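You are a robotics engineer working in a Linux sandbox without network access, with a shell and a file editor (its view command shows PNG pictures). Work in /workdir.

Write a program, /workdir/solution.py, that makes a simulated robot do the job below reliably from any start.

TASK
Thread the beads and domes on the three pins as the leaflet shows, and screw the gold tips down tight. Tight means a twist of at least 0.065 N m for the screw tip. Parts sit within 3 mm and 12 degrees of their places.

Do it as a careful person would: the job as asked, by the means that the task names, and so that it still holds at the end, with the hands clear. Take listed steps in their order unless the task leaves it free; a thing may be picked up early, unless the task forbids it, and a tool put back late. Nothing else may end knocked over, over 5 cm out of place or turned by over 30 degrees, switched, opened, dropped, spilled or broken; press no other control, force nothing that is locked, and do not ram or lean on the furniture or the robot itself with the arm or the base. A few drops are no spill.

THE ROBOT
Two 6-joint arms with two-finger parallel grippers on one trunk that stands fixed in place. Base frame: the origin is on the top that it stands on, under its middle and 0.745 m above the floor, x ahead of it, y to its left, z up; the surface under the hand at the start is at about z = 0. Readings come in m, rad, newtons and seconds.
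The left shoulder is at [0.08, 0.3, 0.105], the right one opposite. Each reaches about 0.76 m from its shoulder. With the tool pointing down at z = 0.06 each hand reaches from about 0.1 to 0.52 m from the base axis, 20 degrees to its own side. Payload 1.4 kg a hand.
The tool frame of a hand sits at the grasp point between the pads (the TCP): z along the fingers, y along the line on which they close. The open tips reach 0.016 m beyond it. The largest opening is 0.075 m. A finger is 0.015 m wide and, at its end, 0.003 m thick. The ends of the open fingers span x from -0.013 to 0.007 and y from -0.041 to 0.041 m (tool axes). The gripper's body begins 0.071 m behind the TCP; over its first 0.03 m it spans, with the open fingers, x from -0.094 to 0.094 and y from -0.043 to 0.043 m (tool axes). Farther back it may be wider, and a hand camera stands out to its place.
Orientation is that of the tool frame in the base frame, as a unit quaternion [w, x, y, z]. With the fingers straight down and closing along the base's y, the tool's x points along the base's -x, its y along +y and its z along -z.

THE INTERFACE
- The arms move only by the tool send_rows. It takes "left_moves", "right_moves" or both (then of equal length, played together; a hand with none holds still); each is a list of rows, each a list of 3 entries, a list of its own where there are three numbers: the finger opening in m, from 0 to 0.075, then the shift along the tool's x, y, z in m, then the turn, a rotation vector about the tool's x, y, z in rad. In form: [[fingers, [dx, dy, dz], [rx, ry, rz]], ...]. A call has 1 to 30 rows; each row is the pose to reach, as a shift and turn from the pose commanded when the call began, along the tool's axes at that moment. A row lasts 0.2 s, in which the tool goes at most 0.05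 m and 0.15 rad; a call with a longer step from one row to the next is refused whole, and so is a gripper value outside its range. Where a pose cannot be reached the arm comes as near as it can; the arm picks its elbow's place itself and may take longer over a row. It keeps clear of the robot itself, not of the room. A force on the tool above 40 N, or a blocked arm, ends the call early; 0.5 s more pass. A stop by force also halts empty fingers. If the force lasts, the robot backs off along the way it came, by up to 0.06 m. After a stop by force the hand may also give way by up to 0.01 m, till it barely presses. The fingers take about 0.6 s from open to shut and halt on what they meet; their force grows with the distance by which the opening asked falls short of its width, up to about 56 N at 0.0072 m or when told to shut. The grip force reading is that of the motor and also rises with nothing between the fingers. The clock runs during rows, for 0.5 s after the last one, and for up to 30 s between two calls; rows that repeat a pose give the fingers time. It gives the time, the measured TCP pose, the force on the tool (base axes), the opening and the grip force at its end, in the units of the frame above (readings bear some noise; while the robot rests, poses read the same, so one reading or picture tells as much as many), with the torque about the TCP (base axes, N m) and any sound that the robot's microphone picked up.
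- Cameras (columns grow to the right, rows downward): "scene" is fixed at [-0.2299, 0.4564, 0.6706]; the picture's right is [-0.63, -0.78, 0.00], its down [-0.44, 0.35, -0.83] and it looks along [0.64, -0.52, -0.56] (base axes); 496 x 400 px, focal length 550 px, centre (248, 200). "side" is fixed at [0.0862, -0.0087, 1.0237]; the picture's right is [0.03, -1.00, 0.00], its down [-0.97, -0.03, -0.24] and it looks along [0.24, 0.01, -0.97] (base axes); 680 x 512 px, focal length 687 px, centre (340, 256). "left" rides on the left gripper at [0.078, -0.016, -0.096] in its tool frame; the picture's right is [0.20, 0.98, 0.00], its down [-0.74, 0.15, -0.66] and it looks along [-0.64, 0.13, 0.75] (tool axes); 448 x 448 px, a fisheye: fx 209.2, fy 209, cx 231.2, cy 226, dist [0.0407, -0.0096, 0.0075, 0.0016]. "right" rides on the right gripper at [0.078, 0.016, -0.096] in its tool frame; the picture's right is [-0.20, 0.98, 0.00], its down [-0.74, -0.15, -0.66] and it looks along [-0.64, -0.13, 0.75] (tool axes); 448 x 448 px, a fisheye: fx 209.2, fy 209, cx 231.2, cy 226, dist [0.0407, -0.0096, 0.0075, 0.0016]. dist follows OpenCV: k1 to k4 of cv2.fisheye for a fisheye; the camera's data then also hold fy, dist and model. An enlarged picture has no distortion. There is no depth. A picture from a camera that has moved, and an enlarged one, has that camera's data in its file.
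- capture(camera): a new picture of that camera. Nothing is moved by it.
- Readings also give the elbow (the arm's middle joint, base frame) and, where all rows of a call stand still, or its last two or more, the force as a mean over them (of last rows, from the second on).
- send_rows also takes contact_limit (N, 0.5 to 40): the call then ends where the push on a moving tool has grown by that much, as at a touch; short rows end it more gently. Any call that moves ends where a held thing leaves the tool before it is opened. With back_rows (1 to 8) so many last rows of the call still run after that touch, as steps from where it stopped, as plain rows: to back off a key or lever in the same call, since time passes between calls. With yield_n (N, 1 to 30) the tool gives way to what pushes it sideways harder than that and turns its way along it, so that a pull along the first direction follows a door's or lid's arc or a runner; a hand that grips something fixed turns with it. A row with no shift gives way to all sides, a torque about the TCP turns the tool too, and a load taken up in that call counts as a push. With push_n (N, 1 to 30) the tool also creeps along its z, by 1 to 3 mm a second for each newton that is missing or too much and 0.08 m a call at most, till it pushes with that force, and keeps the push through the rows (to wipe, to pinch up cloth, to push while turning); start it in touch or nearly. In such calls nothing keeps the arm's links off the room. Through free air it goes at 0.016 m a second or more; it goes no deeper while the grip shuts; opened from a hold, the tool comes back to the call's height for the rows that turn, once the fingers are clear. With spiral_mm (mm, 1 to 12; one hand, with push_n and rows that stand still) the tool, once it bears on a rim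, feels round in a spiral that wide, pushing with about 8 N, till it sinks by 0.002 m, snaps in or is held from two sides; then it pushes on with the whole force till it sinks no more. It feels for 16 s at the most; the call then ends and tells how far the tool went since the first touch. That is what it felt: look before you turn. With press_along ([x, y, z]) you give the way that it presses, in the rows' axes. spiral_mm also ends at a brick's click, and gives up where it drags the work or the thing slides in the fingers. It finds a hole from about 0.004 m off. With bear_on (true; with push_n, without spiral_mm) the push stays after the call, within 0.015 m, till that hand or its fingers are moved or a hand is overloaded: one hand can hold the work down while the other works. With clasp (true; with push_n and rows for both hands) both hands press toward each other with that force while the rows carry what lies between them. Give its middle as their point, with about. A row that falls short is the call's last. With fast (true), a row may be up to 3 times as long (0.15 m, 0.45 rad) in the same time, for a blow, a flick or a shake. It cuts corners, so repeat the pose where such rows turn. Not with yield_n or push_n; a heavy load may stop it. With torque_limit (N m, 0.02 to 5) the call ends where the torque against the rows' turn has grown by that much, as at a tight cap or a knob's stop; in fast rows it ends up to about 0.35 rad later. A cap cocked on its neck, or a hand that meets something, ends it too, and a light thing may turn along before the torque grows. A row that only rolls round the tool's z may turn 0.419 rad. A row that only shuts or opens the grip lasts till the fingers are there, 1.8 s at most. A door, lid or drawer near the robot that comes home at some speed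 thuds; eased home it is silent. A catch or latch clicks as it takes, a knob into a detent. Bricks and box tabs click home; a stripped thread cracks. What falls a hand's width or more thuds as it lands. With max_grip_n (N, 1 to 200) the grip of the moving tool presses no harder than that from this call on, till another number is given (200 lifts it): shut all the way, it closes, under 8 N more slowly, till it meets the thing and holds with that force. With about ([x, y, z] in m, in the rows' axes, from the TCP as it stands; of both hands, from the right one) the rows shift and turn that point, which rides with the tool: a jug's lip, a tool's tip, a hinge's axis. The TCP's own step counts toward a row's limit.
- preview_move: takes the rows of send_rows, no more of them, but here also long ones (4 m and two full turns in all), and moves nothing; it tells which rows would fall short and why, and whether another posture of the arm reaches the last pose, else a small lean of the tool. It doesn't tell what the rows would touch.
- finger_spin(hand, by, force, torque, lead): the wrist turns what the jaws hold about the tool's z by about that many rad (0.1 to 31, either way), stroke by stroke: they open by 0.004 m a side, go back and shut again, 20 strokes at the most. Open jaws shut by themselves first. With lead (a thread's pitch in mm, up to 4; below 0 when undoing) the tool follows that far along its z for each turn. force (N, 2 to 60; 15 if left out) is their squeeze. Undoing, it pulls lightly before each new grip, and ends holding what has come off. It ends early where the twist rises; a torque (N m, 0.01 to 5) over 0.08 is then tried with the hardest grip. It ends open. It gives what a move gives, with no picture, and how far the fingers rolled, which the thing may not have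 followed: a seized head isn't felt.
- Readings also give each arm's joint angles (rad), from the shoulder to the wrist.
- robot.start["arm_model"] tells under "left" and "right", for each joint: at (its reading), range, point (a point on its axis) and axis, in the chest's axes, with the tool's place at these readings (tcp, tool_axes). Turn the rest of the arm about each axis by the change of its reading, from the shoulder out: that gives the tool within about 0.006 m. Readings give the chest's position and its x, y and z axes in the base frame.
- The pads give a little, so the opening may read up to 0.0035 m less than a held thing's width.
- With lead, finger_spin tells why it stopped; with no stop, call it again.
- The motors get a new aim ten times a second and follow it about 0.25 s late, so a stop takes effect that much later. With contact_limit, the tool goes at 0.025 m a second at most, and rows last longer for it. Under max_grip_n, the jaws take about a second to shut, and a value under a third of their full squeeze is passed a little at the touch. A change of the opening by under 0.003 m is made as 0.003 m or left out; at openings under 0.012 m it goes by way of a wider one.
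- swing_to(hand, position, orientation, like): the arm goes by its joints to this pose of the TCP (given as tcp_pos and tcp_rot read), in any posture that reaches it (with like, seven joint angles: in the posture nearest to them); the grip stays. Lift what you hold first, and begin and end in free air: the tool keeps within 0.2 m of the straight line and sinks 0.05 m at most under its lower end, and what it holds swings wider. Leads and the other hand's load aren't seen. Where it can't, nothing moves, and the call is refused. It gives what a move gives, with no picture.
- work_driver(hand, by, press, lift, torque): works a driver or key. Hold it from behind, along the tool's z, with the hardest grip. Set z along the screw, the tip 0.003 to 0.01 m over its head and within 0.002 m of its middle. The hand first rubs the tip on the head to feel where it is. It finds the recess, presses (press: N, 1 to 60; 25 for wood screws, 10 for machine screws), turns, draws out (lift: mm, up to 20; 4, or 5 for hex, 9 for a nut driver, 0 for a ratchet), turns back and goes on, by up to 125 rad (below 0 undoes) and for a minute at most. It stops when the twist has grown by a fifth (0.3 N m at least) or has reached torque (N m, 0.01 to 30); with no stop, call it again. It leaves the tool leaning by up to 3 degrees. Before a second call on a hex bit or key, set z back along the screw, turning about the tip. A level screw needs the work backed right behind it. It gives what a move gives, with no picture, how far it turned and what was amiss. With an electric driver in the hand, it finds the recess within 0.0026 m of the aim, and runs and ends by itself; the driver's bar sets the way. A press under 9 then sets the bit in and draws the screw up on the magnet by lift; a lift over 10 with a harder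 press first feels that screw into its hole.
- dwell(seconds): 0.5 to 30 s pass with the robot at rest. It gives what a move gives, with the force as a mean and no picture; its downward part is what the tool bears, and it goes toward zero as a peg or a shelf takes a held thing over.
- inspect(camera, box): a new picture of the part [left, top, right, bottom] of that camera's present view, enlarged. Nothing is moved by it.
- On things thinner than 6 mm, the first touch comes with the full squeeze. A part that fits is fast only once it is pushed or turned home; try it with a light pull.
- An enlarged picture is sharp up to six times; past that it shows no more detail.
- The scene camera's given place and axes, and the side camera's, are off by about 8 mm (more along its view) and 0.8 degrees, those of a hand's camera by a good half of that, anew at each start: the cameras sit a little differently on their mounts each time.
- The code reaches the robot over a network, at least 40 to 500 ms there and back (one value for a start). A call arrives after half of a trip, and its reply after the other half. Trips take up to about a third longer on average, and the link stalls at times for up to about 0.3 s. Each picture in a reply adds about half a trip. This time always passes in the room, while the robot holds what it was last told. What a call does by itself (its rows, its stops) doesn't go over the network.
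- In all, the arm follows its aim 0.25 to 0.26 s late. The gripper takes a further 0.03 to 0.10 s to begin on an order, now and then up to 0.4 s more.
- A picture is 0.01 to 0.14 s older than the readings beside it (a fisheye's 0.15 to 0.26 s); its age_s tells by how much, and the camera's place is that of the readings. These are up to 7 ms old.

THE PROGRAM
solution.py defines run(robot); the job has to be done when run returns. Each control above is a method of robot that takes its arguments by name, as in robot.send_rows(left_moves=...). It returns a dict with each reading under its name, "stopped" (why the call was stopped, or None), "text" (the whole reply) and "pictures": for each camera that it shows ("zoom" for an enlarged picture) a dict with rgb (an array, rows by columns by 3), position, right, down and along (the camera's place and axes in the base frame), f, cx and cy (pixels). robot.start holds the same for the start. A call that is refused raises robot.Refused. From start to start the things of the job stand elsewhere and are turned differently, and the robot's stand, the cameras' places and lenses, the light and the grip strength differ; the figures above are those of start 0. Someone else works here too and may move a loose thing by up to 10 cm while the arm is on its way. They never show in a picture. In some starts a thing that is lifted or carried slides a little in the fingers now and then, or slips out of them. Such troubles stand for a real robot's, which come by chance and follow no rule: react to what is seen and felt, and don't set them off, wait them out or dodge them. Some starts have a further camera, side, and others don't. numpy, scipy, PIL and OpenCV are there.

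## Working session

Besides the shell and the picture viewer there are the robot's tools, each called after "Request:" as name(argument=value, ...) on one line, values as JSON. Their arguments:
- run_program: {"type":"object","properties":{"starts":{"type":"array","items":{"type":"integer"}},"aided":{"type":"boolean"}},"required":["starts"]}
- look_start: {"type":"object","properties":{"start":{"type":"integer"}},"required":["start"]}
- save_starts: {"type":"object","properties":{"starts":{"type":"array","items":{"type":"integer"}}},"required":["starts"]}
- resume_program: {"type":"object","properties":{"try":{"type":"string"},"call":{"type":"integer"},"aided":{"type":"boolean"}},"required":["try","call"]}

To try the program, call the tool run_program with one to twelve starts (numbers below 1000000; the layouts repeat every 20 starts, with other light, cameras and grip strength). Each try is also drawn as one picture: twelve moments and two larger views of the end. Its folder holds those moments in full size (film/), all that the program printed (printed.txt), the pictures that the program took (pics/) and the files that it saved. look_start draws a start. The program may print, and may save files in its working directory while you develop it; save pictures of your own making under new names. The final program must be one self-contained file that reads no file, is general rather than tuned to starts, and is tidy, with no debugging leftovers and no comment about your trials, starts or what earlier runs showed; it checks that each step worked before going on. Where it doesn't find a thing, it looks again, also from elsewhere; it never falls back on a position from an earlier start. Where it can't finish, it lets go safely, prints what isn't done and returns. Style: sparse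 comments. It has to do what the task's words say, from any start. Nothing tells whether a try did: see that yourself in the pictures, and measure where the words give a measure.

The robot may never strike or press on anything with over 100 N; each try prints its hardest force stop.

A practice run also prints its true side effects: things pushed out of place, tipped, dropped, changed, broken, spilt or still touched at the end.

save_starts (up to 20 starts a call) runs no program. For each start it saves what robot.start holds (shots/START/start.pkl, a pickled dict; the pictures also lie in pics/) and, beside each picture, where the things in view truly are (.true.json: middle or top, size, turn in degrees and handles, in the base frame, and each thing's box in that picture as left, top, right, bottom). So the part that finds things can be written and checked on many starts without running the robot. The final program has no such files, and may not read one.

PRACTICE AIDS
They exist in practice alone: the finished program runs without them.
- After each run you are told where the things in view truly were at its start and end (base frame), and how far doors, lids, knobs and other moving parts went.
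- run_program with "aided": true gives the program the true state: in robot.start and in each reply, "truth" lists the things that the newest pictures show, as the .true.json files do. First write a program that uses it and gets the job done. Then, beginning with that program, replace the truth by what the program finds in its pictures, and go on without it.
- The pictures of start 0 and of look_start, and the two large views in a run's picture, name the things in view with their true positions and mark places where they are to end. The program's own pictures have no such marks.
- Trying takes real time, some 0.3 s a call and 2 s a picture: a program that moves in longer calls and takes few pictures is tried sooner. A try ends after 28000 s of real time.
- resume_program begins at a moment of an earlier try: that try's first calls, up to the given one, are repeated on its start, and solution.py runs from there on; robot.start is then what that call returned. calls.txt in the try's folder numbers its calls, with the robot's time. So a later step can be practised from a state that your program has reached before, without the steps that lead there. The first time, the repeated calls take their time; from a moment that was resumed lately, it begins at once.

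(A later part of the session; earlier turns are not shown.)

View /workdir/viz/a.png

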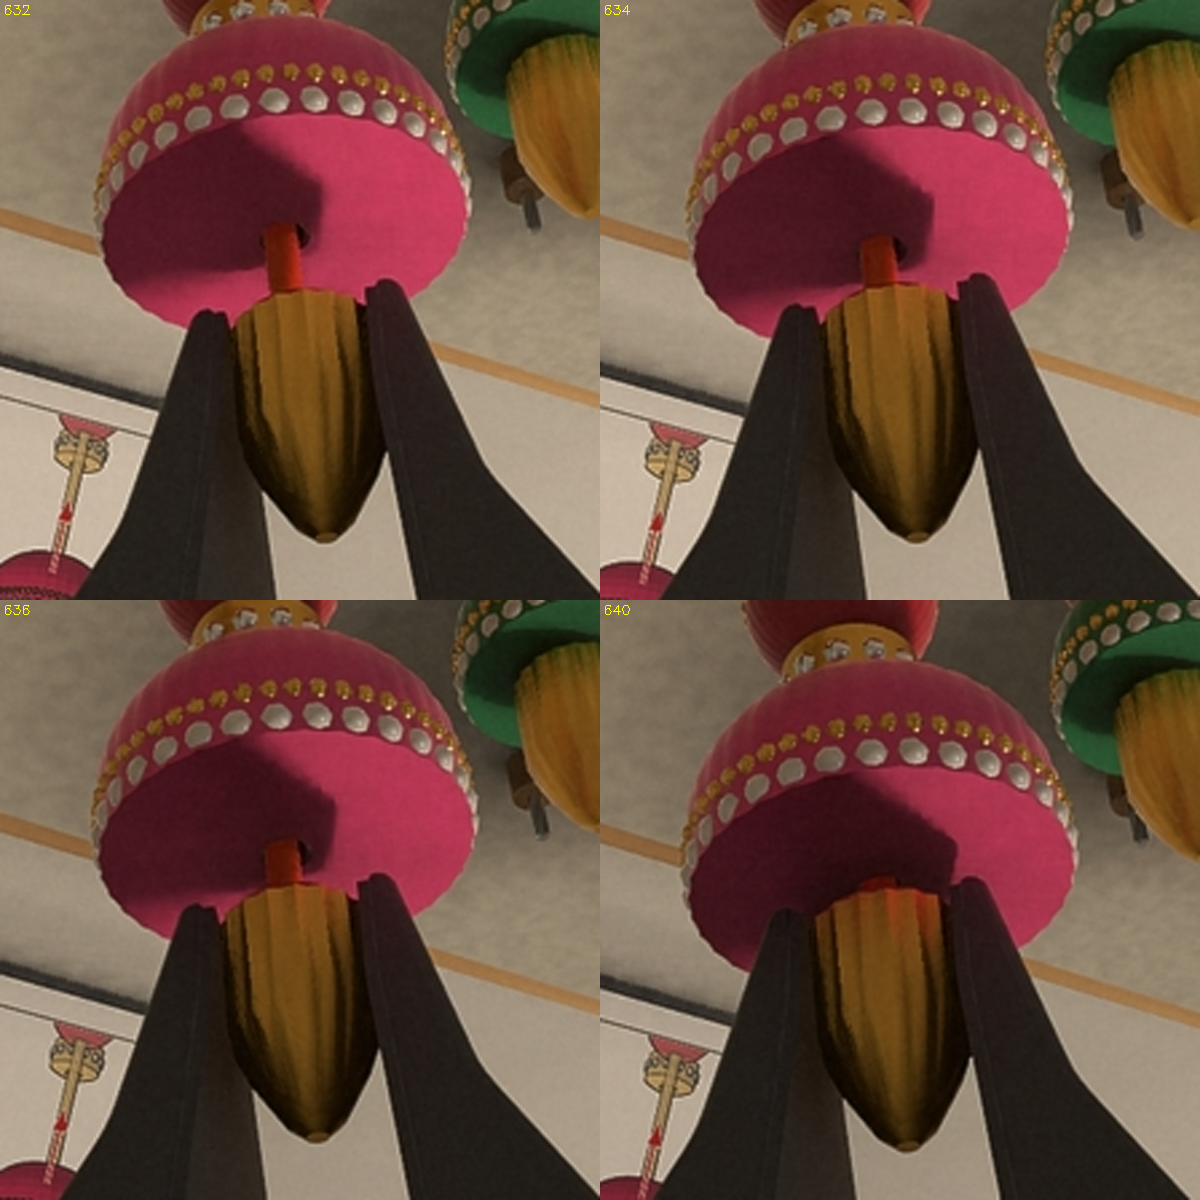

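View /workdir/viz/b.png

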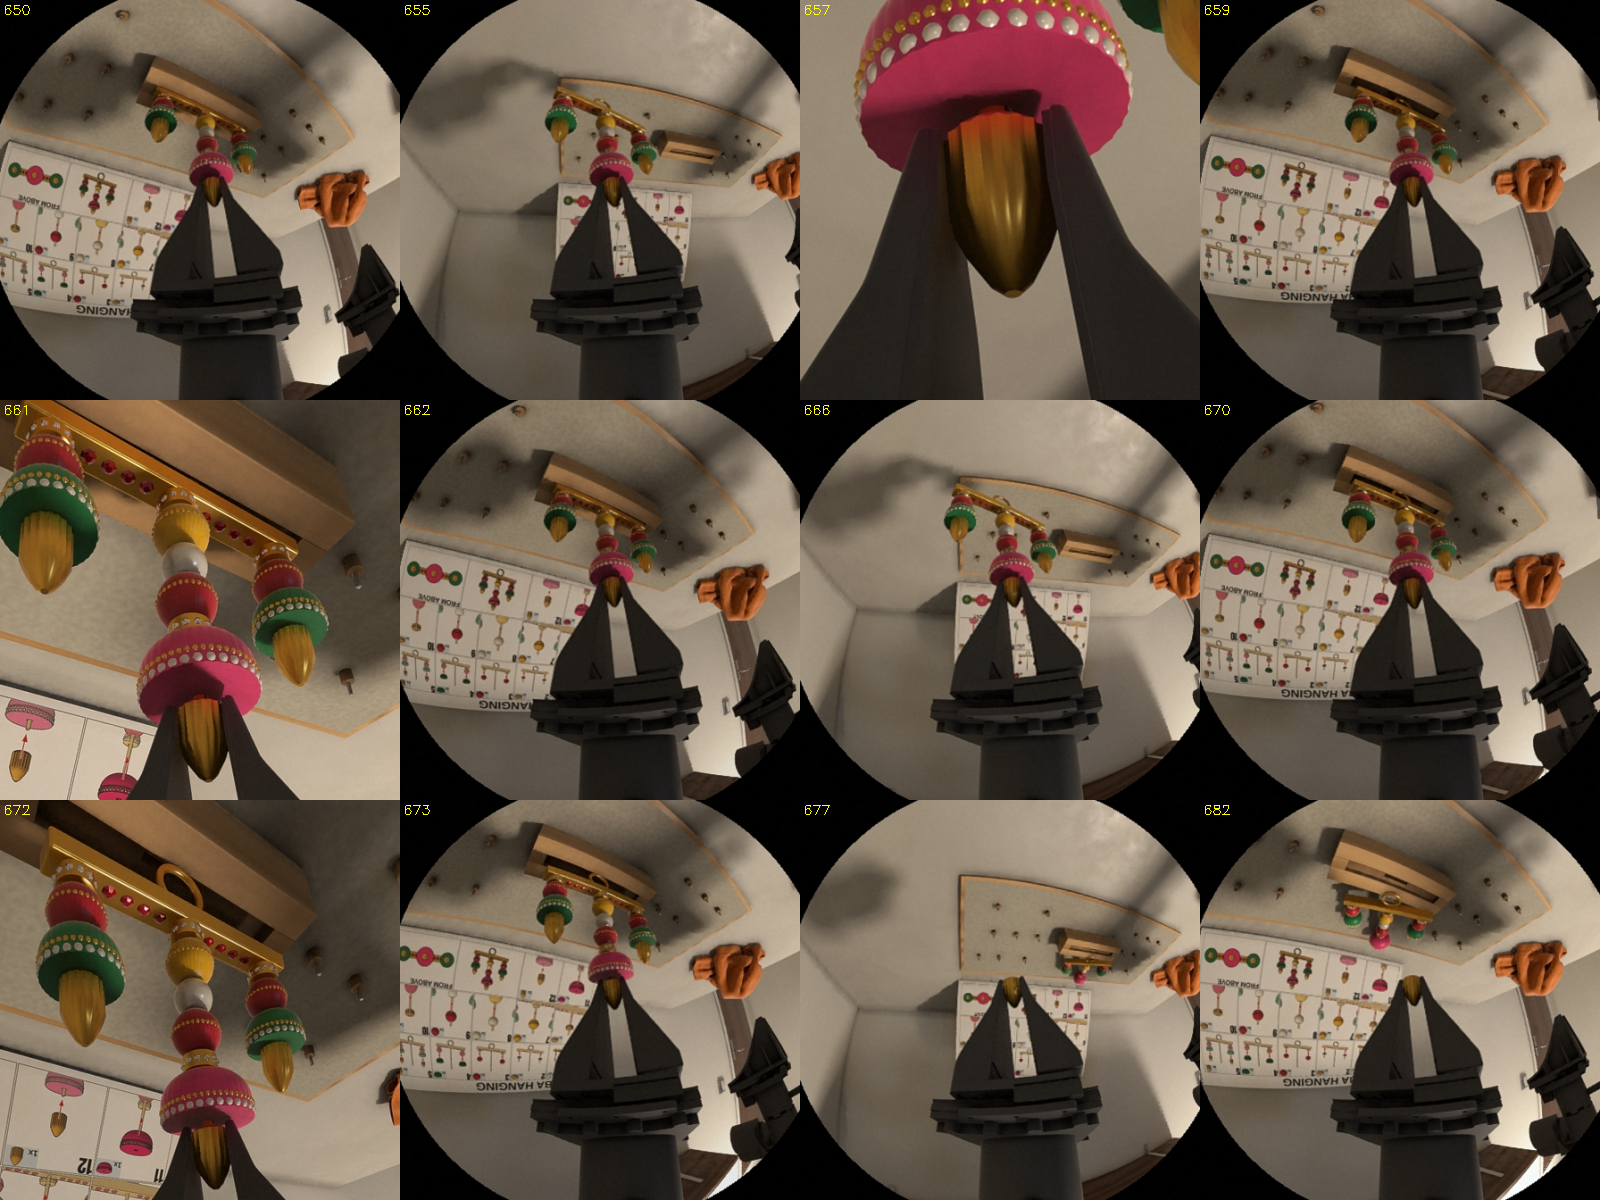

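```bash
cd /workdir; cat src/a_geo.py src/b_vis.py
```

```text
"""Threads the lumba kit's beads and domes on its three pins and screws the tips tight.

A model of the kit is fitted to each hand picture, which tells where the hand truly is.
"""
from contextlib import suppress

import cv2
import numpy as np
from scipy.optimize import least_squares
from scipy.spatial.transform import Rotation as Rot

MM = 1e-3
UP = np.array([0.0, 0.0, 1.0])

# ---------------------------------------------------------------- the kit
# Kit frame: origin on the table under the middle pin, x away from the robot, y along the bar.
FELT, POST_TOP, BAR_TOP = 10 * MM, 19 * MM, 46 * MM
TRAY = np.array([[-99.75, -269.75], [149.75, -269.75], [149.75, 269.75], [-99.75, 269.75]]) * MM
TRAY_RIM, TRAY_TOP = 6.75 * MM, 9.4 * MM
STAND = np.array([21.9, 69.9, 45]) * MM
PIN_R = 1.5 * MM
PINS = {'left': np.array([0, 45, 94.4]) * MM, 'right': np.array([0, -45, 94.4]) * MM,
        'middle': np.array([0, 0, 136]) * MM}
GEMS = [np.array([0, s * y, 46]) * MM for s in (-1, 1) for y in (12, 19, 26, 33)]
POSTS = [(kind, np.array([x * MM, y * MM, POST_TOP])) for kind, x, y in (
    ('spacer', -50, 115), ('spacer', -50, 160), ('spacer', -50, 205), ('spacer', -50, -115),
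    ('red', 10, 115), ('red', 10, 160), ('red', 10, -115), ('yellow', 10, -160), ('pearl', 10, -205),
    ('green', 80, 125), ('green', 80, -125), ('pink', 80, 190),
    ('tip', 80, -185), ('tip', 80, -230), ('tip', -50, -205))]
NAMES = dict(spacer='spacer', red='red bead', yellow='yellow bead', pearl='pearl', green='green dome', pink='pink dome',
             tip='screw tip')


def ball(r, h):
    a = np.arcsin(h / 2 / r) * np.linspace(-1, 1, 19)
    return np.c_[r * np.cos(a), r * np.sin(a) + h / 2]


def bowl(r, half, middle, h):
    a = np.linspace(np.arcsin(middle / half), 0, 11)
    return np.r_[np.c_[r * np.cos(a), middle - half * np.sin(a)], [[r, h]]]


# Outlines as (radius, height over the part's foot), and the heights between which stones stand out of them.
SHAPES = {k: np.array(v, float) * MM for k, v in dict(
    spacer=[(2.7, 0), (6.55, 1), (6.55, 7), (2.7, 8)], red=ball(9.5, 17.4), yellow=ball(9.5, 17.4),
    pearl=ball(7.5, 13.4), green=bowl(13, 10.6, 9.4, 16), pink=bowl(17, 13.2, 12.1, 19),
    tip=[(5, 0), (6.45, 1.1), (6.72, 11), (5.85, 14.6), (4.15, 18.2), (2.6, 20.4), (1, 22)]).items()}
STONES = {k: np.array(v) * MM for k, v in dict(spacer=(2, 6), red=(7.2, 10.2), yellow=(7.2, 10.2), pearl=(0, 0),
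                                               green=(9.5, 15.7), pink=(12, 18.7), tip=(0, 0)).items()}
RADIUS = {kind: outline[:, 0].max() for kind, outline in SHAPES.items()}
HEIGHT = {kind: outline[:, 1].max() for kind, outline in SHAPES.items()}
HOLE_R, HOLE_BEVEL = 2.0 * MM, 0.6 * MM

# One finger in the tool frame, with y counted from its pad.
FINGERTIP = np.array([(x, y - 0.15, z) for xs, y, z in (
    ((-5.7, 5.7), 0, 16), ((-5.7, 5.7), 3, 16.9), ((-27.5, 5.5), 0.53, -8), ((-27.5, 5.5), 7.6, -8)) for x in xs]) * MM
FINGER = np.r_[FINGERTIP, np.array([(x, y, -45) for y in (0.5, 19) for x in (-62, 10.5)]) * MM]


# ---------------------------------------------------------------- geometry
def unit(v):
    return v / np.linalg.norm(v, axis=-1, keepdims=True)


def rot(w):
    return cv2.Rodrigues(np.asarray(w, float))[0]


def rotvec(R):
    return Rot.from_matrix(R).as_rotvec()


def yaw_of(T):
    return np.arctan2(T[1, 0], T[0, 0])


def pose(R=np.eye(3), t=(0, 0, 0)):
    T = np.eye(4)
    T[:3, :3], T[:3, 3] = R, t
    return T


def inv(T):
    return pose(T[:3, :3].T, -T[:3, :3].T @ T[:3, 3])


def apply(T, P):
    return np.asarray(P) @ T[:3, :3].T + T[:3, 3]


def rings(outline, n=48):
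    a = np.linspace(0, 2 * np.pi, n, endpoint=False)
    return np.array([np.c_[r * np.cos(a), r * np.sin(a), np.full(n, z)] for r, z in outline]).reshape(-1, 3)


# ---------------------------------------------------------------- pictures
class View:
    """One picture with its lens and the camera's pose as read."""

    def __init__(self, pic):
        self.f, self.c = pic['f'], np.array([pic['cx'], pic['cy']]) - 0.5
        self.fy = pic.get('fy', self.f)
        self.dist = pic.get('dist') if pic.get('model') == 'fisheye' else None
        axes = np.array([pic['right'], pic['down'], pic['along']], float).T
        self.read = pose(Rot.from_matrix(axes).as_matrix(), pic['position'])
        self.rgb = np.asarray(pic['rgb'], np.float32)
        self.size = np.array(self.rgb.shape[1::-1])

    def project(self, P):
        P = np.asarray(P, float)
        r = np.hypot(P[..., 0], P[..., 1]) + 1e-12
        if self.dist is None:
            k = 1 / np.maximum(P[..., 2], 1e-4)
        else:
            k = self._bend(np.arctan2(r, P[..., 2])) / r
        return self.c + P[..., :2] * k[..., None] * [self.f, self.fy]

    def _bend(self, a):
        k, a2 = self.dist, np.minimum(a * a, 2.0)
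        return a * (1 + a2 * (k[0] + a2 * (k[1] + a2 * (k[2] + a2 * k[3]))))

    def ray(self, uv):
        m = (np.asarray(uv, float) - self.c) / [self.f, self.fy]
        r = np.linalg.norm(m, axis=-1, keepdims=True) + 1e-12
        if self.dist is None:
            return unit(np.concatenate([m, np.ones_like(r)], -1))
        a = np.linspace(0, 1.8, 400)
        a = np.interp(r, self._bend(a), a)
        return np.concatenate([m / r * np.sin(a), np.cos(a)], -1)

    def shows(self, uv, margin=3):
        ok = np.all((uv > margin) & (uv < self.size - 1 - margin), axis=-1)
        if self.dist is not None:
            ok &= np.linalg.norm(uv - self.c, axis=-1) < 1.1 * self.f - margin
        return ok

    def colours(self, uv):
        m = np.asarray(uv, np.float32).reshape(-1, uv.shape[-2], 2)
        out = cv2.remap(self.rgb, m, None, cv2.INTER_LINEAR, borderMode=cv2.BORDER_REPLICATE)
        return out.reshape(uv.shape[:-1] + (3,))


def chroma(rgb):
    v = np.log(rgb + 12)
    return np.stack([v[..., 0] - v[..., 1], v[..., 1] - v[..., 2]], -1)


def vivid(rgb, grey):
    """How far a colour lies from that of the felt, whatever the shade."""
    return np.linalg.norm(chroma(rgb) - grey, axis=-1)


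class Edges:
    """Points on a model's edges, with their outward normals in the picture."""

    def __init__(self, view, T):
        self.view, self.T, self.items = view, T, []

    def line(self, a, b, inside, gap, name):
        a, b = np.array(a, float), np.array(b, float)
        s = np.linspace(0.02, 0.98, 200)[:, None]
        P = a + s * (b - a)
        uv = self.view.project(apply(self.T, P))
        run = np.cumsum(np.r_[0, np.linalg.norm(np.diff(uv, axis=0), axis=1)] * self.view.shows(uv))
        P = P[np.unique(np.floor(run / gap), return_index=True)[1][1:]]
        uv, ahead, within = (self.view.project(apply(self.T, P + 1e-4 * d)) for d in (0, unit(b - a), np.array(inside)))
        n = unit((ahead - uv)[:, ::-1] * [1, -1])
        self.items.append((P, n * -np.sign(np.sum(n * (within - uv), 1))[:, None], name))

    def hull(self, cloud, gap, name, keep=None):
        """The silhouette of a convex cloud of points."""
        Q = apply(self.T, cloud)
        uv = self.view.project(Q)
        if Q[:, 2].min() < 0.02 or not self.view.shows(uv).any():
            return
        i = cv2.convexHull(uv.astype(np.float32), returnPoints=False)[:, 0]
        j = np.roll(i, -1)
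        side = np.linalg.norm(uv[j] - uv[i], axis=1) + 1e-9
        run = np.r_[0, np.cumsum(side)]
        at = np.linspace(0, run[-1], max(8, int(run[-1] / gap)), endpoint=False)
        k = np.searchsorted(run, at, 'right') - 1
        P = cloud[i[k]] + ((at - run[k]) / side[k])[:, None] * (cloud[j[k]] - cloud[i[k]])
        n = ((uv[j] - uv[i]) / side[:, None])[k][:, ::-1] * [1, -1]
        n *= np.sign(np.sum(n * (uv[i[k]] - uv[i].mean(0)), 1))[:, None]
        ok = np.ones(len(P), bool) if keep is None else keep(P)
        self.items.append((P[ok], n[ok], name))

    def arrays(self):
        if not self.items:
            return np.zeros((0, 3)), np.zeros((0, 2)), np.zeros(0, str)
        return (np.concatenate([P for P, _, _ in self.items]), np.concatenate([n for _, n, _ in self.items]),
                np.array([name for P, _, name in self.items for _ in P], str))


def hidden(eye, P, solids):
    """Which points lie behind the stand or behind upright round things (foot, radius, height)."""
    d = eye - P
    lo, hi = np.array([-STAND[0], -STAND[1], 0]) + 0.4 * MM, STAND - 0.4 * MM
    a, b = (lo - P) / (d + 1e-12), (hi - P) / (d + 1e-12)
    out = np.maximum(np.minimum(a, b).max(1), 0) < np.minimum(np.maximum(a, b).min(1), 1)
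    flat = np.sum(d[:, :2] ** 2, 1) + 1e-12
    for foot, r, h in solids:
        q = foot - P
        t = np.sum(q[:, :2] * d[:, :2], 1) / flat
        miss = np.sum((q[:, :2] - t[:, None] * d[:, :2]) ** 2, 1)
        half = np.sqrt(np.maximum((r + MM) ** 2 - miss, 0) / flat)
        z = P[:, 2, None] + d[:, 2, None] * np.c_[t - half, t + half] - foot[2]
        own = (np.hypot(q[:, 0], q[:, 1]) < r + MM) & (np.abs(q[:, 2] + h / 2) < h / 2 + MM)
        out |= (half > 0) & (t > 0) & (t < 1) & (z.max(1) > -MM) & (z.min(1) < h + MM) & ~own
    return out


CLOUDS = {kind: rings(outline) for kind, outline in SHAPES.items()}
PIN_END = rings([(PIN_R, -3 * MM), (PIN_R, -MM), (0.8 * MM, 0)], 16)
GEM_CLOUD = rings([(2.2 * MM, 0), (1.2 * MM, 1.0 * MM)], 12)
POST_CLOUD = rings([(4.5 * MM, FELT - POST_TOP), (4.5 * MM, 0)], 24)


def solid(kind, foot):
    return foot, RADIUS[kind], HEIGHT[kind]


def smooth(kind, z):
    return (z <= STONES[kind][0]) | (z >= STONES[kind][1])


def kit_edges(view, T, kit):
    """The edges of tray, stand, pins and parts that show from this place."""
    e, eye, parts = Edges(view, T), inv(T)[:3, 3], kit.parts()
    gap = 3 if view.dist is not None else 5
    inner = TRAY - np.sign(TRAY - TRAY.mean(0)) * TRAY_RIM
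    for i in range(4):
        a, b = (np.r_[inner[k], FELT] for k in (i - 1, i))
        out = np.cross(unit(b - a), UP)
        e.line(a, b, out, 2 * gap, 'rim')
        if (eye - a) @ out < 0:
            e.line(np.r_[TRAY[i - 1], TRAY_TOP], np.r_[TRAY[i], TRAY_TOP], -out, 2 * gap, 'tray')
    corner = np.array([[-1, -1], [1, -1], [1, 1], [-1, 1]]) * STAND[:2]
    outs = [np.cross(unit(np.r_[corner[i] - corner[i - 1], 0]), UP) for i in range(4)]
    faces = [(eye - np.r_[corner[i], 0]) @ outs[i] > 0 for i in range(4)]
    for i in range(4):
        z = FELT if faces[i] else STAND[2]
        e.line(np.r_[corner[i - 1], z], np.r_[corner[i], z], UP if faces[i] else -outs[i], gap,
               'foot' if faces[i] else 'stand')
        if faces[i] != faces[(i + 1) % 4]:
            along = np.r_[corner[i - 1 if faces[i] else (i + 1) % 4] - corner[i], 0]
            e.line(np.r_[corner[i], FELT], np.r_[corner[i], STAND[2]], unit(along), gap, 'corner')
    for pin in PINS:
        top, seat = kit.top(pin), kit.seat(pin)
        side = unit(np.cross(eye - top, UP))
        if top[2] - seat[2] > 3 * MM:
            for s in (side, -side):
                e.line(seat + MM * UP + PIN_R * s, top - MM * UP + PIN_R * s, -s, gap, 'pin')
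            e.hull(PIN_END + top, 2, 'pin', lambda P: P[:, 2] > top[2] - 0.9 * MM)
    for gem in GEMS:
        e.hull(GEM_CLOUD + gem + kit.slid, gap, 'gem')
    for _, top in POSTS:
        if not any(foot is top for _, foot in parts):
            e.hull(POST_CLOUD + top, gap, 'post')
    for kind, foot in parts:
        if kind != 'pearl':
            e.hull(CLOUDS[kind] + foot, gap, kind,
                   lambda P: (P[:, 2] > foot[2] + 3 * MM) & smooth(kind, P[:, 2] - foot[2]))
    P, n, names = e.arrays()
    ok = view.shows(view.project(apply(T, P))) & (apply(T, P)[:, 2] > 0.02)
    ok &= ~hidden(eye, P, [solid(*p) for p in parts])
    return P[ok], n[ok], names[ok]


def strips(view, uv, n, reach):
    """Colours across each edge, from inside to outside, in half-pixel steps."""
    s = np.arange(-reach, reach + 0.25, 0.5)
    line = uv[:, None] + s[:, None] * n[:, None]
    t = (n[:, ::-1] * [1, -1])[:, None]
    return s, sum(view.colours(line + k * t) for k in (-1, 0, 1)) / 3


def step(v, w=3):
    out = np.zeros_like(v)
    out[:, w:-w] = v[:, :-2 * w] - v[:, 2 * w:]
    return out


def contrast(rgb, grey, names):
    """How well each place along the strips looks like the model's edge."""
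    v = vivid(rgb, grey)
    gem = names == 'gem'
    v[gem] = chroma(rgb[gem])[..., 0]
    return step(np.sqrt(np.maximum(v, 0) + 0.1))


def crossing(s, rgb, k, w=4):
    """Where the colour is half way between those on both sides of index k."""
    k = np.clip(k, w, len(s) - 1 - w)
    win = rgb[np.arange(len(k))[:, None], k[:, None] + np.arange(-w, w + 1)]
    d = win[:, 0] - win[:, -1]
    a = np.clip(np.einsum('nkc,nc->nk', win - win[:, -1:], d) / (np.sum(d * d, 1)[:, None] + 1e-6), 0, 1)
    return s[k] + (a.sum(1) - 0.5 - w) * 0.5, np.linalg.norm(d, axis=1)


def jacobian(view, T, P, n, pivot):
    """Change along the normals for a turn about pivot and a shift, both in the model's axes."""
    Q = apply(T, P)
    base = view.project(Q)
    g = np.stack([np.sum((view.project(Q + 1e-5 * T[:3, i]) - base) * n, 1) for i in range(3)], 1) / 1e-5
    return np.c_[np.cross(P - pivot, g), g]


def nudge(T, x, pivot):
    R = rot(x[:3])
    return T @ pose(R, pivot - R @ pivot + x[3:])


def offset(T0, T, pivot):
    D = inv(T0) @ T
    return np.r_[rotvec(D[:3, :3]), apply(D, pivot) - pivot]


def slide(view, T, edges, grey, reach):
    """Turn the camera by up to reach pixels so that the model's edges lie best on the picture's."""
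    P, n, _ = edges(T)
    if len(P) < 10:
        return T
    pitch = max(1, int(reach / 14))
    v = np.sqrt(vivid(cv2.GaussianBlur(view.rgb, (0, 0), 0.6 * pitch), grey) + 0.1).astype(np.float32)
    uv, g = view.project(apply(T, P)), np.arange(-reach, reach + 1, pitch)
    shifts = np.stack(np.meshgrid(g, g), -1).reshape(-1, 2)
    inner, outer = (cv2.remap(v, (uv + shifts[:, None] + k * (0.8 + 0.7 * pitch) * n).astype(np.float32), None,
                              cv2.INTER_LINEAR, borderMode=cv2.BORDER_REPLICATE) for k in (-1, 1))
    best = shifts[np.argmax(np.clip(inner - outer, -0.15, 0.15).mean(1))]
    a, b = view.ray(uv), view.ray(uv + best)
    return pose(Rot.align_vectors(b, a)[0].as_matrix()) @ T


class Fit:
    """A model's pose in the camera, fitted to the picture's edges from a first guess.

    sigma is the doubt about its turn and shift; play lets what is above the stand slide along the slot.
    share and count tell how much of the outline was found.
    """

    def __init__(self, view, T, edges, grey, pivot, sigma, reaches, prior=None, score=contrast, floor=0.035, play=1e-9):
        prior, sigma = T if prior is None else prior, np.r_[sigma, play]
        self.T, self.slid, self.share, self.count = T, 0.0, 0.0, 0
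        for reach in reaches:
            P, n, names = edges(self.T)
            if len(P) < 8:
                return
            loose = P[:, 2] > STAND[2] + 0.5 * MM
            P[loose, 1] += self.slid
            s, rgb = strips(view, view.project(apply(self.T, P)), n, reach + 3)
            c = score(rgb, grey, names)
            crest = (c >= np.roll(c, 1, 1)) & (c > np.roll(c, -1, 1)) & (c > floor)
            peak = crest * (np.minimum(c, 6 * floor) + 0.1 * c)
            J, x0, x = jacobian(view, self.T, P, n, pivot), np.r_[offset(prior, self.T, pivot), self.slid], np.zeros(7)
            J = np.c_[J, J[:, 4] * loose]
            for width in np.geomspace(reach, max(0.7, reach / 3), 5):
                near = peak * np.exp(-0.5 * ((s - (J @ x)[:, None]) / width) ** 2)
                k = near.argmax(1)
                at, jump = crossing(s, rgb, k)
                seen = (near.max(1) > 0) & (np.abs(at - s[k]) < 1.5)
                for _ in range(2):
                    w = seen * np.minimum(jump / 25, 1) / (1 + ((at - J @ x) / (0.7 * width)) ** 2) ** 2
                    H = J.T @ (J * w[:, None]) + np.diag(1 / np.square(sigma))
                    x = np.linalg.solve(H, J.T @ (w * at) - x0 / np.square(sigma))
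            self.T, self.slid = nudge(self.T, x[:6], pivot), self.slid + x[6]
            hit = (seen & (np.abs(at - J @ x) < 1.0))[names != 'hole']
            self.share, self.count = hit.sum() / max(len(hit), 1), int(hit.sum())
```

```bash
cd /workdir; cat src/c_find.py; cat dev/mk.sh; ls dev; cat dev/log.py dev/all.py dev/fault.py 2>/dev/null
```

```text
# ---------------------------------------------------------------- finding things
HUES = {'red': (1.05, -0.16), 'pink': (1.04, -0.57), 'green': (-0.75, 0.33), 'yellow': (0.25, 1.15)}


def fingers(opening, shape=FINGERTIP):
    return [(shape + [0, opening / 2, 0]) * [1, s, 1] for s in (-1, 1)]


def shade(rgb):
    return -np.log(rgb.max(-1) + 12)


def darkness(rgb, grey, names):
    return step(shade(rgb))


def tint(rgb):
    return np.concatenate([chroma(rgb), 0.5 * shade(rgb)[..., None]], -1)


def any_change(rgb, grey, names):
    score = np.linalg.norm(step(tint(rgb)), axis=-1)
    score[names == 'hole'] = 0.5 * step(shade(rgb[names == 'hole']))
    return score


def changes(view, T, edges, shifts, layer, wide):
    """For each shift of a model in the camera's axes, how much a layer of the picture changes across its edges."""
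    P, n, _ = edges(T)
    uv, v = view.project(apply(T, P) + shifts[:, None]), layer(cv2.GaussianBlur(view.rgb, (0, 0), 0.5 * wide))
    inner, outer = (cv2.remap(v, (uv + k * wide * n).astype(np.float32), None, cv2.INTER_LINEAR,
                              borderMode=cv2.BORDER_REPLICATE) for k in (-1, 1))
    return inner - outer


def find_fingers(view, T, opening):
    """The tool's pose in its own camera, from the outline of the fingertips."""
    def edges(T):
        e = Edges(view, T)
        for cloud in fingers(opening):
            e.hull(cloud, 3, 'finger', lambda P: P[:, 2] > cloud[:, 2].min() + MM)
        return e.arrays()

    g = np.arange(-18, 18.1, 1.2) * MM
    shifts = np.stack(np.meshgrid(g, g, g[::2]), -1).reshape(-1, 3)
    best = shifts[np.tanh(2 * changes(view, T, edges, shifts, shade, view.f / 140)).mean(1).argmax()]
    return Fit(view, pose(t=best) @ T, edges, None, inv(T)[:3, 3], [0.004] * 3 + [0.02] * 3, (6, 4, 2, 2), T,
               darkness, 0.08)


def find_held(view, mount, opening, kind, held, reach):
    """A held part's pose in the camera, up to reach from its last pose in the tool."""
    h = HEIGHT[kind]
    bore, lip = rings([(HOLE_R, h - HOLE_BEVEL)]), rings([(HOLE_R + HOLE_BEVEL, h)])

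    def edges(T):
        e, eye = Edges(view, T), inv(T)[:3, 3]

        def through(ring, P):
            radius, _, z = ring[0]
            return np.linalg.norm((P + (eye - P) * (z - P[:, 2:]) / (eye[2] - P[:, 2:]))[:, :2], axis=1) < radius

        e.hull(CLOUDS[kind], 3, kind, lambda P: smooth(kind, P[:, 2]))
        if kind not in ('tip', 'spacer'):
            e.hull(bore, 2, 'hole', lambda P: through(lip, P))
            e.hull(lip, 2, 'hole', lambda P: through(bore, P))
        P, n, names = e.arrays()
        sight = apply(inv(mount) @ T, P + np.arange(0, 24 * MM, 2 * MM)[:, None, None] * unit(eye - P))
        x, y, z = sight.transpose(2, 0, 1)
        ok = ~np.any((np.abs(y) > opening / 2 - 0.7 * MM) & (x < 6.5 * MM) & (z < 17.5 * MM), 0)
        ok &= view.shows(view.project(apply(T, P)))
        return P[ok], n[ok], names[ok]

    T = mount @ held
    g = np.arange(-reach, reach + 0.1 * MM, 0.25 * MM)
    across = mount[:3, 1]
    along = unit(np.cross(T[:3, 3], across))
    shifts = (g[:, None, None] * along + np.arange(-4, 5)[:, None] * 0.25 * MM * across).reshape(-1, 3)
    change = np.linalg.norm(changes(view, T, edges, shifts, tint, max(1.2, view.f / 500)), axis=-1)
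    best = shifts[np.tanh(5 * change).mean(1).argmax()]
    give = 0.3 * MM + np.linalg.norm(best)
    return Fit(view, pose(t=best) @ T, edges, None, UP * h / 2, [0.02, 0.05, 1e-4] + [give] * 3, (4, 3, 2), T,
               any_change, 0.03)


def median_grey(view):
    uv = np.stack(np.meshgrid(*(np.arange(0, n, 4) for n in view.size)), -1).reshape(-1, 2)
    return np.median(chroma(view.colours(uv[view.shows(uv)][None])[0]), 0)


def spots(view, grey, kind):
    near = np.linalg.norm(chroma(cv2.GaussianBlur(view.rgb, (0, 0), 0.7)) - grey - HUES[kind], axis=-1) < 0.3
    _, _, stats, centres = cv2.connectedComponentsWithStats(near.astype(np.uint8))
    return centres[1:][stats[1:, cv2.CC_STAT_AREA] >= 8]


def kit_guesses(view, grey, parts, count=4):
    """Likely poses of the kit in the camera, from the pattern of its coloured parts."""
    marks = []
    for kind, foot in parts:
        uv = spots(view, grey, kind) if kind in HUES else []
        if len(uv):
            middle, rays = foot + UP * HEIGHT[kind] / 2, view.ray(uv)
            d = rays @ view.read[:3, :3].T
            ground = view.read[:3, 3] + d * ((middle[2] - view.read[2, 3]) / np.minimum(d[:, 2], -0.05))[:, None]
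            marks.append((middle, rays, ground))
    if len(marks) < 3:
        return
    ranked = []
    for yaw in np.radians(np.arange(-180, 180, 4)):
        R = rot(UP * yaw)
        origins = [ground - R @ middle for middle, _, ground in marks]
        every = np.concatenate(origins)
        gaps = [np.linalg.norm(every[:, None] - o, axis=-1) for o in origins]
        weights = np.array([np.exp(-0.5 * (g.min(1) / 0.03) ** 2) for g in gaps])
        k = weights.sum(0).argmax()
        ranked.append((weights[:, k], pose(R, every[k]), [rays[g[k].argmin()] for g, (_, rays, _) in zip(gaps, marks)]))
    P = np.array([middle for middle, _, _ in marks])
    for weights, K, rays in sorted(ranked, key=lambda r: -r[0].sum())[:count]:
        T = inv(view.read) @ K
        eye, used = inv(T)[:3, 3], weights > 0.02

        def misses(x):
            angles = (unit(apply(nudge(T, x, eye), P)) - rays)[used].ravel()
            return np.r_[angles / 0.008, x / [0.06, 0.06, 0.2, 0.05, 0.05, 0.015]]

        yield nudge(T, least_squares(misses, np.zeros(6), loss='soft_l1').x, eye)


def fit_kit(view, T, edges, grey, doubt):
    T = slide(view, T, edges, grey, int(doubt * view.f))
    return Fit(view, T, edges, grey, inv(T)[:3, 3], [doubt] * 3 + [doubt / 5] * 3, (10, 6, 3, 2), play=0.3 * MM)


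def find_kit(view, edges, grey, parts, guesses=()):
    """The kit anywhere in the view, or None."""
    fits = [fit_kit(view, T, edges, grey, 0.08) for T in (*guesses, *kit_guesses(view, grey, parts))]
    return max((f for f in fits if f.share > 0.5 and f.count > 100), key=lambda f: f.count, default=None)
#!/bin/sh
cd /workdir; cat src/[a-z]_*.py dev/base.py $(for f in "$@"; do echo dev/$f.py; done) > solution.py; python3 -c "exec(open('solution.py').read())" && echo built
all.py
an1.py
base.py
beads.py
cock.py
common.py
e1.py
e10.py
e2.py
e3.py
e4.py
e5.py
e6.py
e7.py
e8.py
e9.py
fault.py
few.py
kin.py
lay.py
lib.py
log.py
mk.sh
mont.py
raw.py
show.py
sub.py
t1.py
t10.py
t11.py
t12.py
t13.py
t14.py
t15.py
t16.py
t17.py
t18.py
t19.py
t2.py
t20.py
t21.py
t22.py
t23.py
t24.py
t25.py
t26.py
t27.py
t28.py
t29.py
t3.py
t30.py
t31.py
t32.py
t33.py
t34.py
t35.py
t36.py
t37.py
t38.py
t39.py
t4.py
t40.py
t41.py
t5.py
t6.py
t7.py
t8.py
t9.py
tile.py
tri.py
def fq(): return '%.2f/%d'%(FITS[-1]['share'],FITS[-1]['count'])
def mm(v): return '['+' '.join('%.1f'%x for x in np.asarray(v)*1e3)+']'
def heldinfo(h):
    k,T=h.held; return '%s %s w %.1f'%(mm(apply(T,UP*GRIP_AT[k])-PINCH),mm(np.degrees(np.arcsin(T[:2,2]))/1e3),h.width*1e3)
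def truth(): return next((l[2]['truth'] for l in LOG[::-1] if l[2].get('truth')),[])
def tru(zmin=0.085):
    return ' '.join('%s%s y%d t%d'%(t['name'][:6],t['centre'],t['yaw'],t['tilt']) for t in truth() if 'yaw' in t and (t['centre'][2]>zmin or t['name']=='lumba bar'))
def head(h): T=h.tool(); return np.arctan2(-T[1,0],-T[0,0])
def wrap(cls,name,after):
    f=getattr(cls,name)
    def g(s,*a,**k):
        r=f(s,*a,**k); after(s,r,*a,**k); return r
    setattr(cls,name,g)
_look=Hand.look
def look(s,*a,**k):
    p=s.pinch()
    try: return _look(s,*a,**k)
    finally:
        d=s.pinch()-p; FITS[-1].update(tool=s.tool(),held=s.held,kslid=s.kit.slid.copy(),K=s.kit.T,side=s.side,mount=s.mount,width=s.width,waiting=list(s.kit.waiting),stacks={k:list(v) for k,v in s.kit.stacks.items()})
        if np.linalg.norm(d)>6*MM or FITS[-1]['share']<0.6: say('  ! look jump',mm(d),fq())
Hand.look=look
_ch=Hand.check_held
def check_held(s,*a,**k):
    b=heldinfo(s); T0=s.held[1]
    try: _ch(s,*a,**k)
    finally:
        FITS[-1].update(held0=T0,held=s.held,mount=s.mount,width=s.width)
        if not a or np.abs(s.held[1]-T0)[:3,3].max()>0.5*MM or FITS[-1]['share']<0.7: say('  held',b,'->',heldinfo(s),fq())
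Hand.check_held=check_held
wrap(Hand,'sees',lambda s,r,kind,foot: say('  sees',kind,r,fq(),mm(offset(s.expected(),FITS[-1]['T'],foot)[3:])))
wrap(Hand,'shift',lambda s,r,by,tol: say('  shift',mm(rot(-UP*head(s))@by)))
wrap(Hand,'calibrate',lambda s,r: say('calib',s.side,fq()))
wrap(Hand,'survey',lambda s,r: say('survey',s.side,r,s.kit.T is not None and mm(s.kit.T[:2,3])))
wrap(Job,'choose',lambda s,p,*a: say('PLAN',*a,p.hand.side,mm(p.part[1]),'tilt %.2f'%p.tilt,'slid %.1f'%(s.kit.slid[1]*1e3)))
wrap(Job,'gap',lambda s,g,h,pin: say('  gap',mm(rot(-UP*head(h))@g),'lean',mm(np.degrees(h.part()[:2,2])/1e3),'%.2f/%d'%(FITS[-2]['share'],FITS[-2]['count']),fq()))
def _note(s,r,reply):
    t=[l for l in reply.get('text','').split('\n') if not l.startswith(('left_','right_','chest','head','time_s','left joints','right joints'))]
    if t and LOG[-1][0]!='start': say('  TEXT',' | '.join(t)[:300])
wrap(Arm,'note',_note)
def _tr(s,*a): Exception.__init__(s,*a); 'torque' in str(a) or say('TROUBLE',*a)
Trouble.__init__=_tr
wrap(Job,'step',lambda *a: save())
wrap(Kit,'put',lambda s,*a: say('KIT PUT',mm(s.T[:2,3]),'%.1f'%np.degrees(yaw_of(s.T))))
wrap(Arm,'swing',lambda s,r,T: say('  swing',s.side,'dt %.1f'%(LOG[-1][2]['time_s']-next(l[2]['time_s'] for l in LOG[-2::-1] if 'time_s' in l[2]))))
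wrap(Arm,'settle',lambda s,r: s.in_step or say('  SETTLE REFUSED'))
wrap(Job,'screw',lambda s,r,p: say('SCREW',p.pin,'%.1f'%p.turned,np.array(p.twists)))
_run=run
def run(robot):
    global LEAFLET
    rb=Rec(robot); LEAFLET=STEPS
    try: _run(rb)
    except Exception: say(traceback.format_exc()[-900:]); print('CRASH')
    save()
STEPS=LEAFLET
STEPS=[('spacer','left'),('spacer','right'),('red','right'),('green','right'),('tip','right'),('pearl','middle'),('red','left')]
DONE=set()
def once(k):
    if k in DONE: return False
    DONE.add(k); say('INJECT',k); return True
CUR=[None]
wrap(Job,'choose',lambda s,p,*a: CUR.__setitem__(0,a))
_rise=Hand.rise
def rise(s,h,**k):
    if s.held and CUR[0]==('spacer','left') and once('a'):
        Arm.grip(s,0.03); _rise(s,h,**k); Arm.grip(s,0,20); return
    _rise(s,h,**k)
Hand.rise=rise
_sink=Hand.sink
def sink(s,d):
    _sink(s,d)
    if CUR[0] in(('spacer','right'),('tip','right'),('pearl','middle')) and once(CUR[0]):
        Arm.grip(s,0.024); s.held=None; raise Trouble('slipped')
Hand.sink=sink
_al=Job.align
def align(s,hand,*a):
    if CUR[0]==('red','right') and once('e'): hand.in_step=False; raise Stopped('force')
    if CUR[0]==('red','left'): raise Trouble('never')
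    return _al(s,hand,*a)
Job.align=align
_st=Job.stroke
def stroke(s,plan,*a,**k):
    r=_st(s,plan,*a,**k)
    if plan.turned>20 and once('f'): raise Trouble('mid screw')
    return r
Job.stroke=stroke
_ce=Job.centre
def centre(s,hand,*a):
    r=_ce(s,hand,*a)
    if CUR[0]==('green','right') and once('g'): hand.grip(0,20); raise Trouble('pick')
    return r
Job.centre=centre
```

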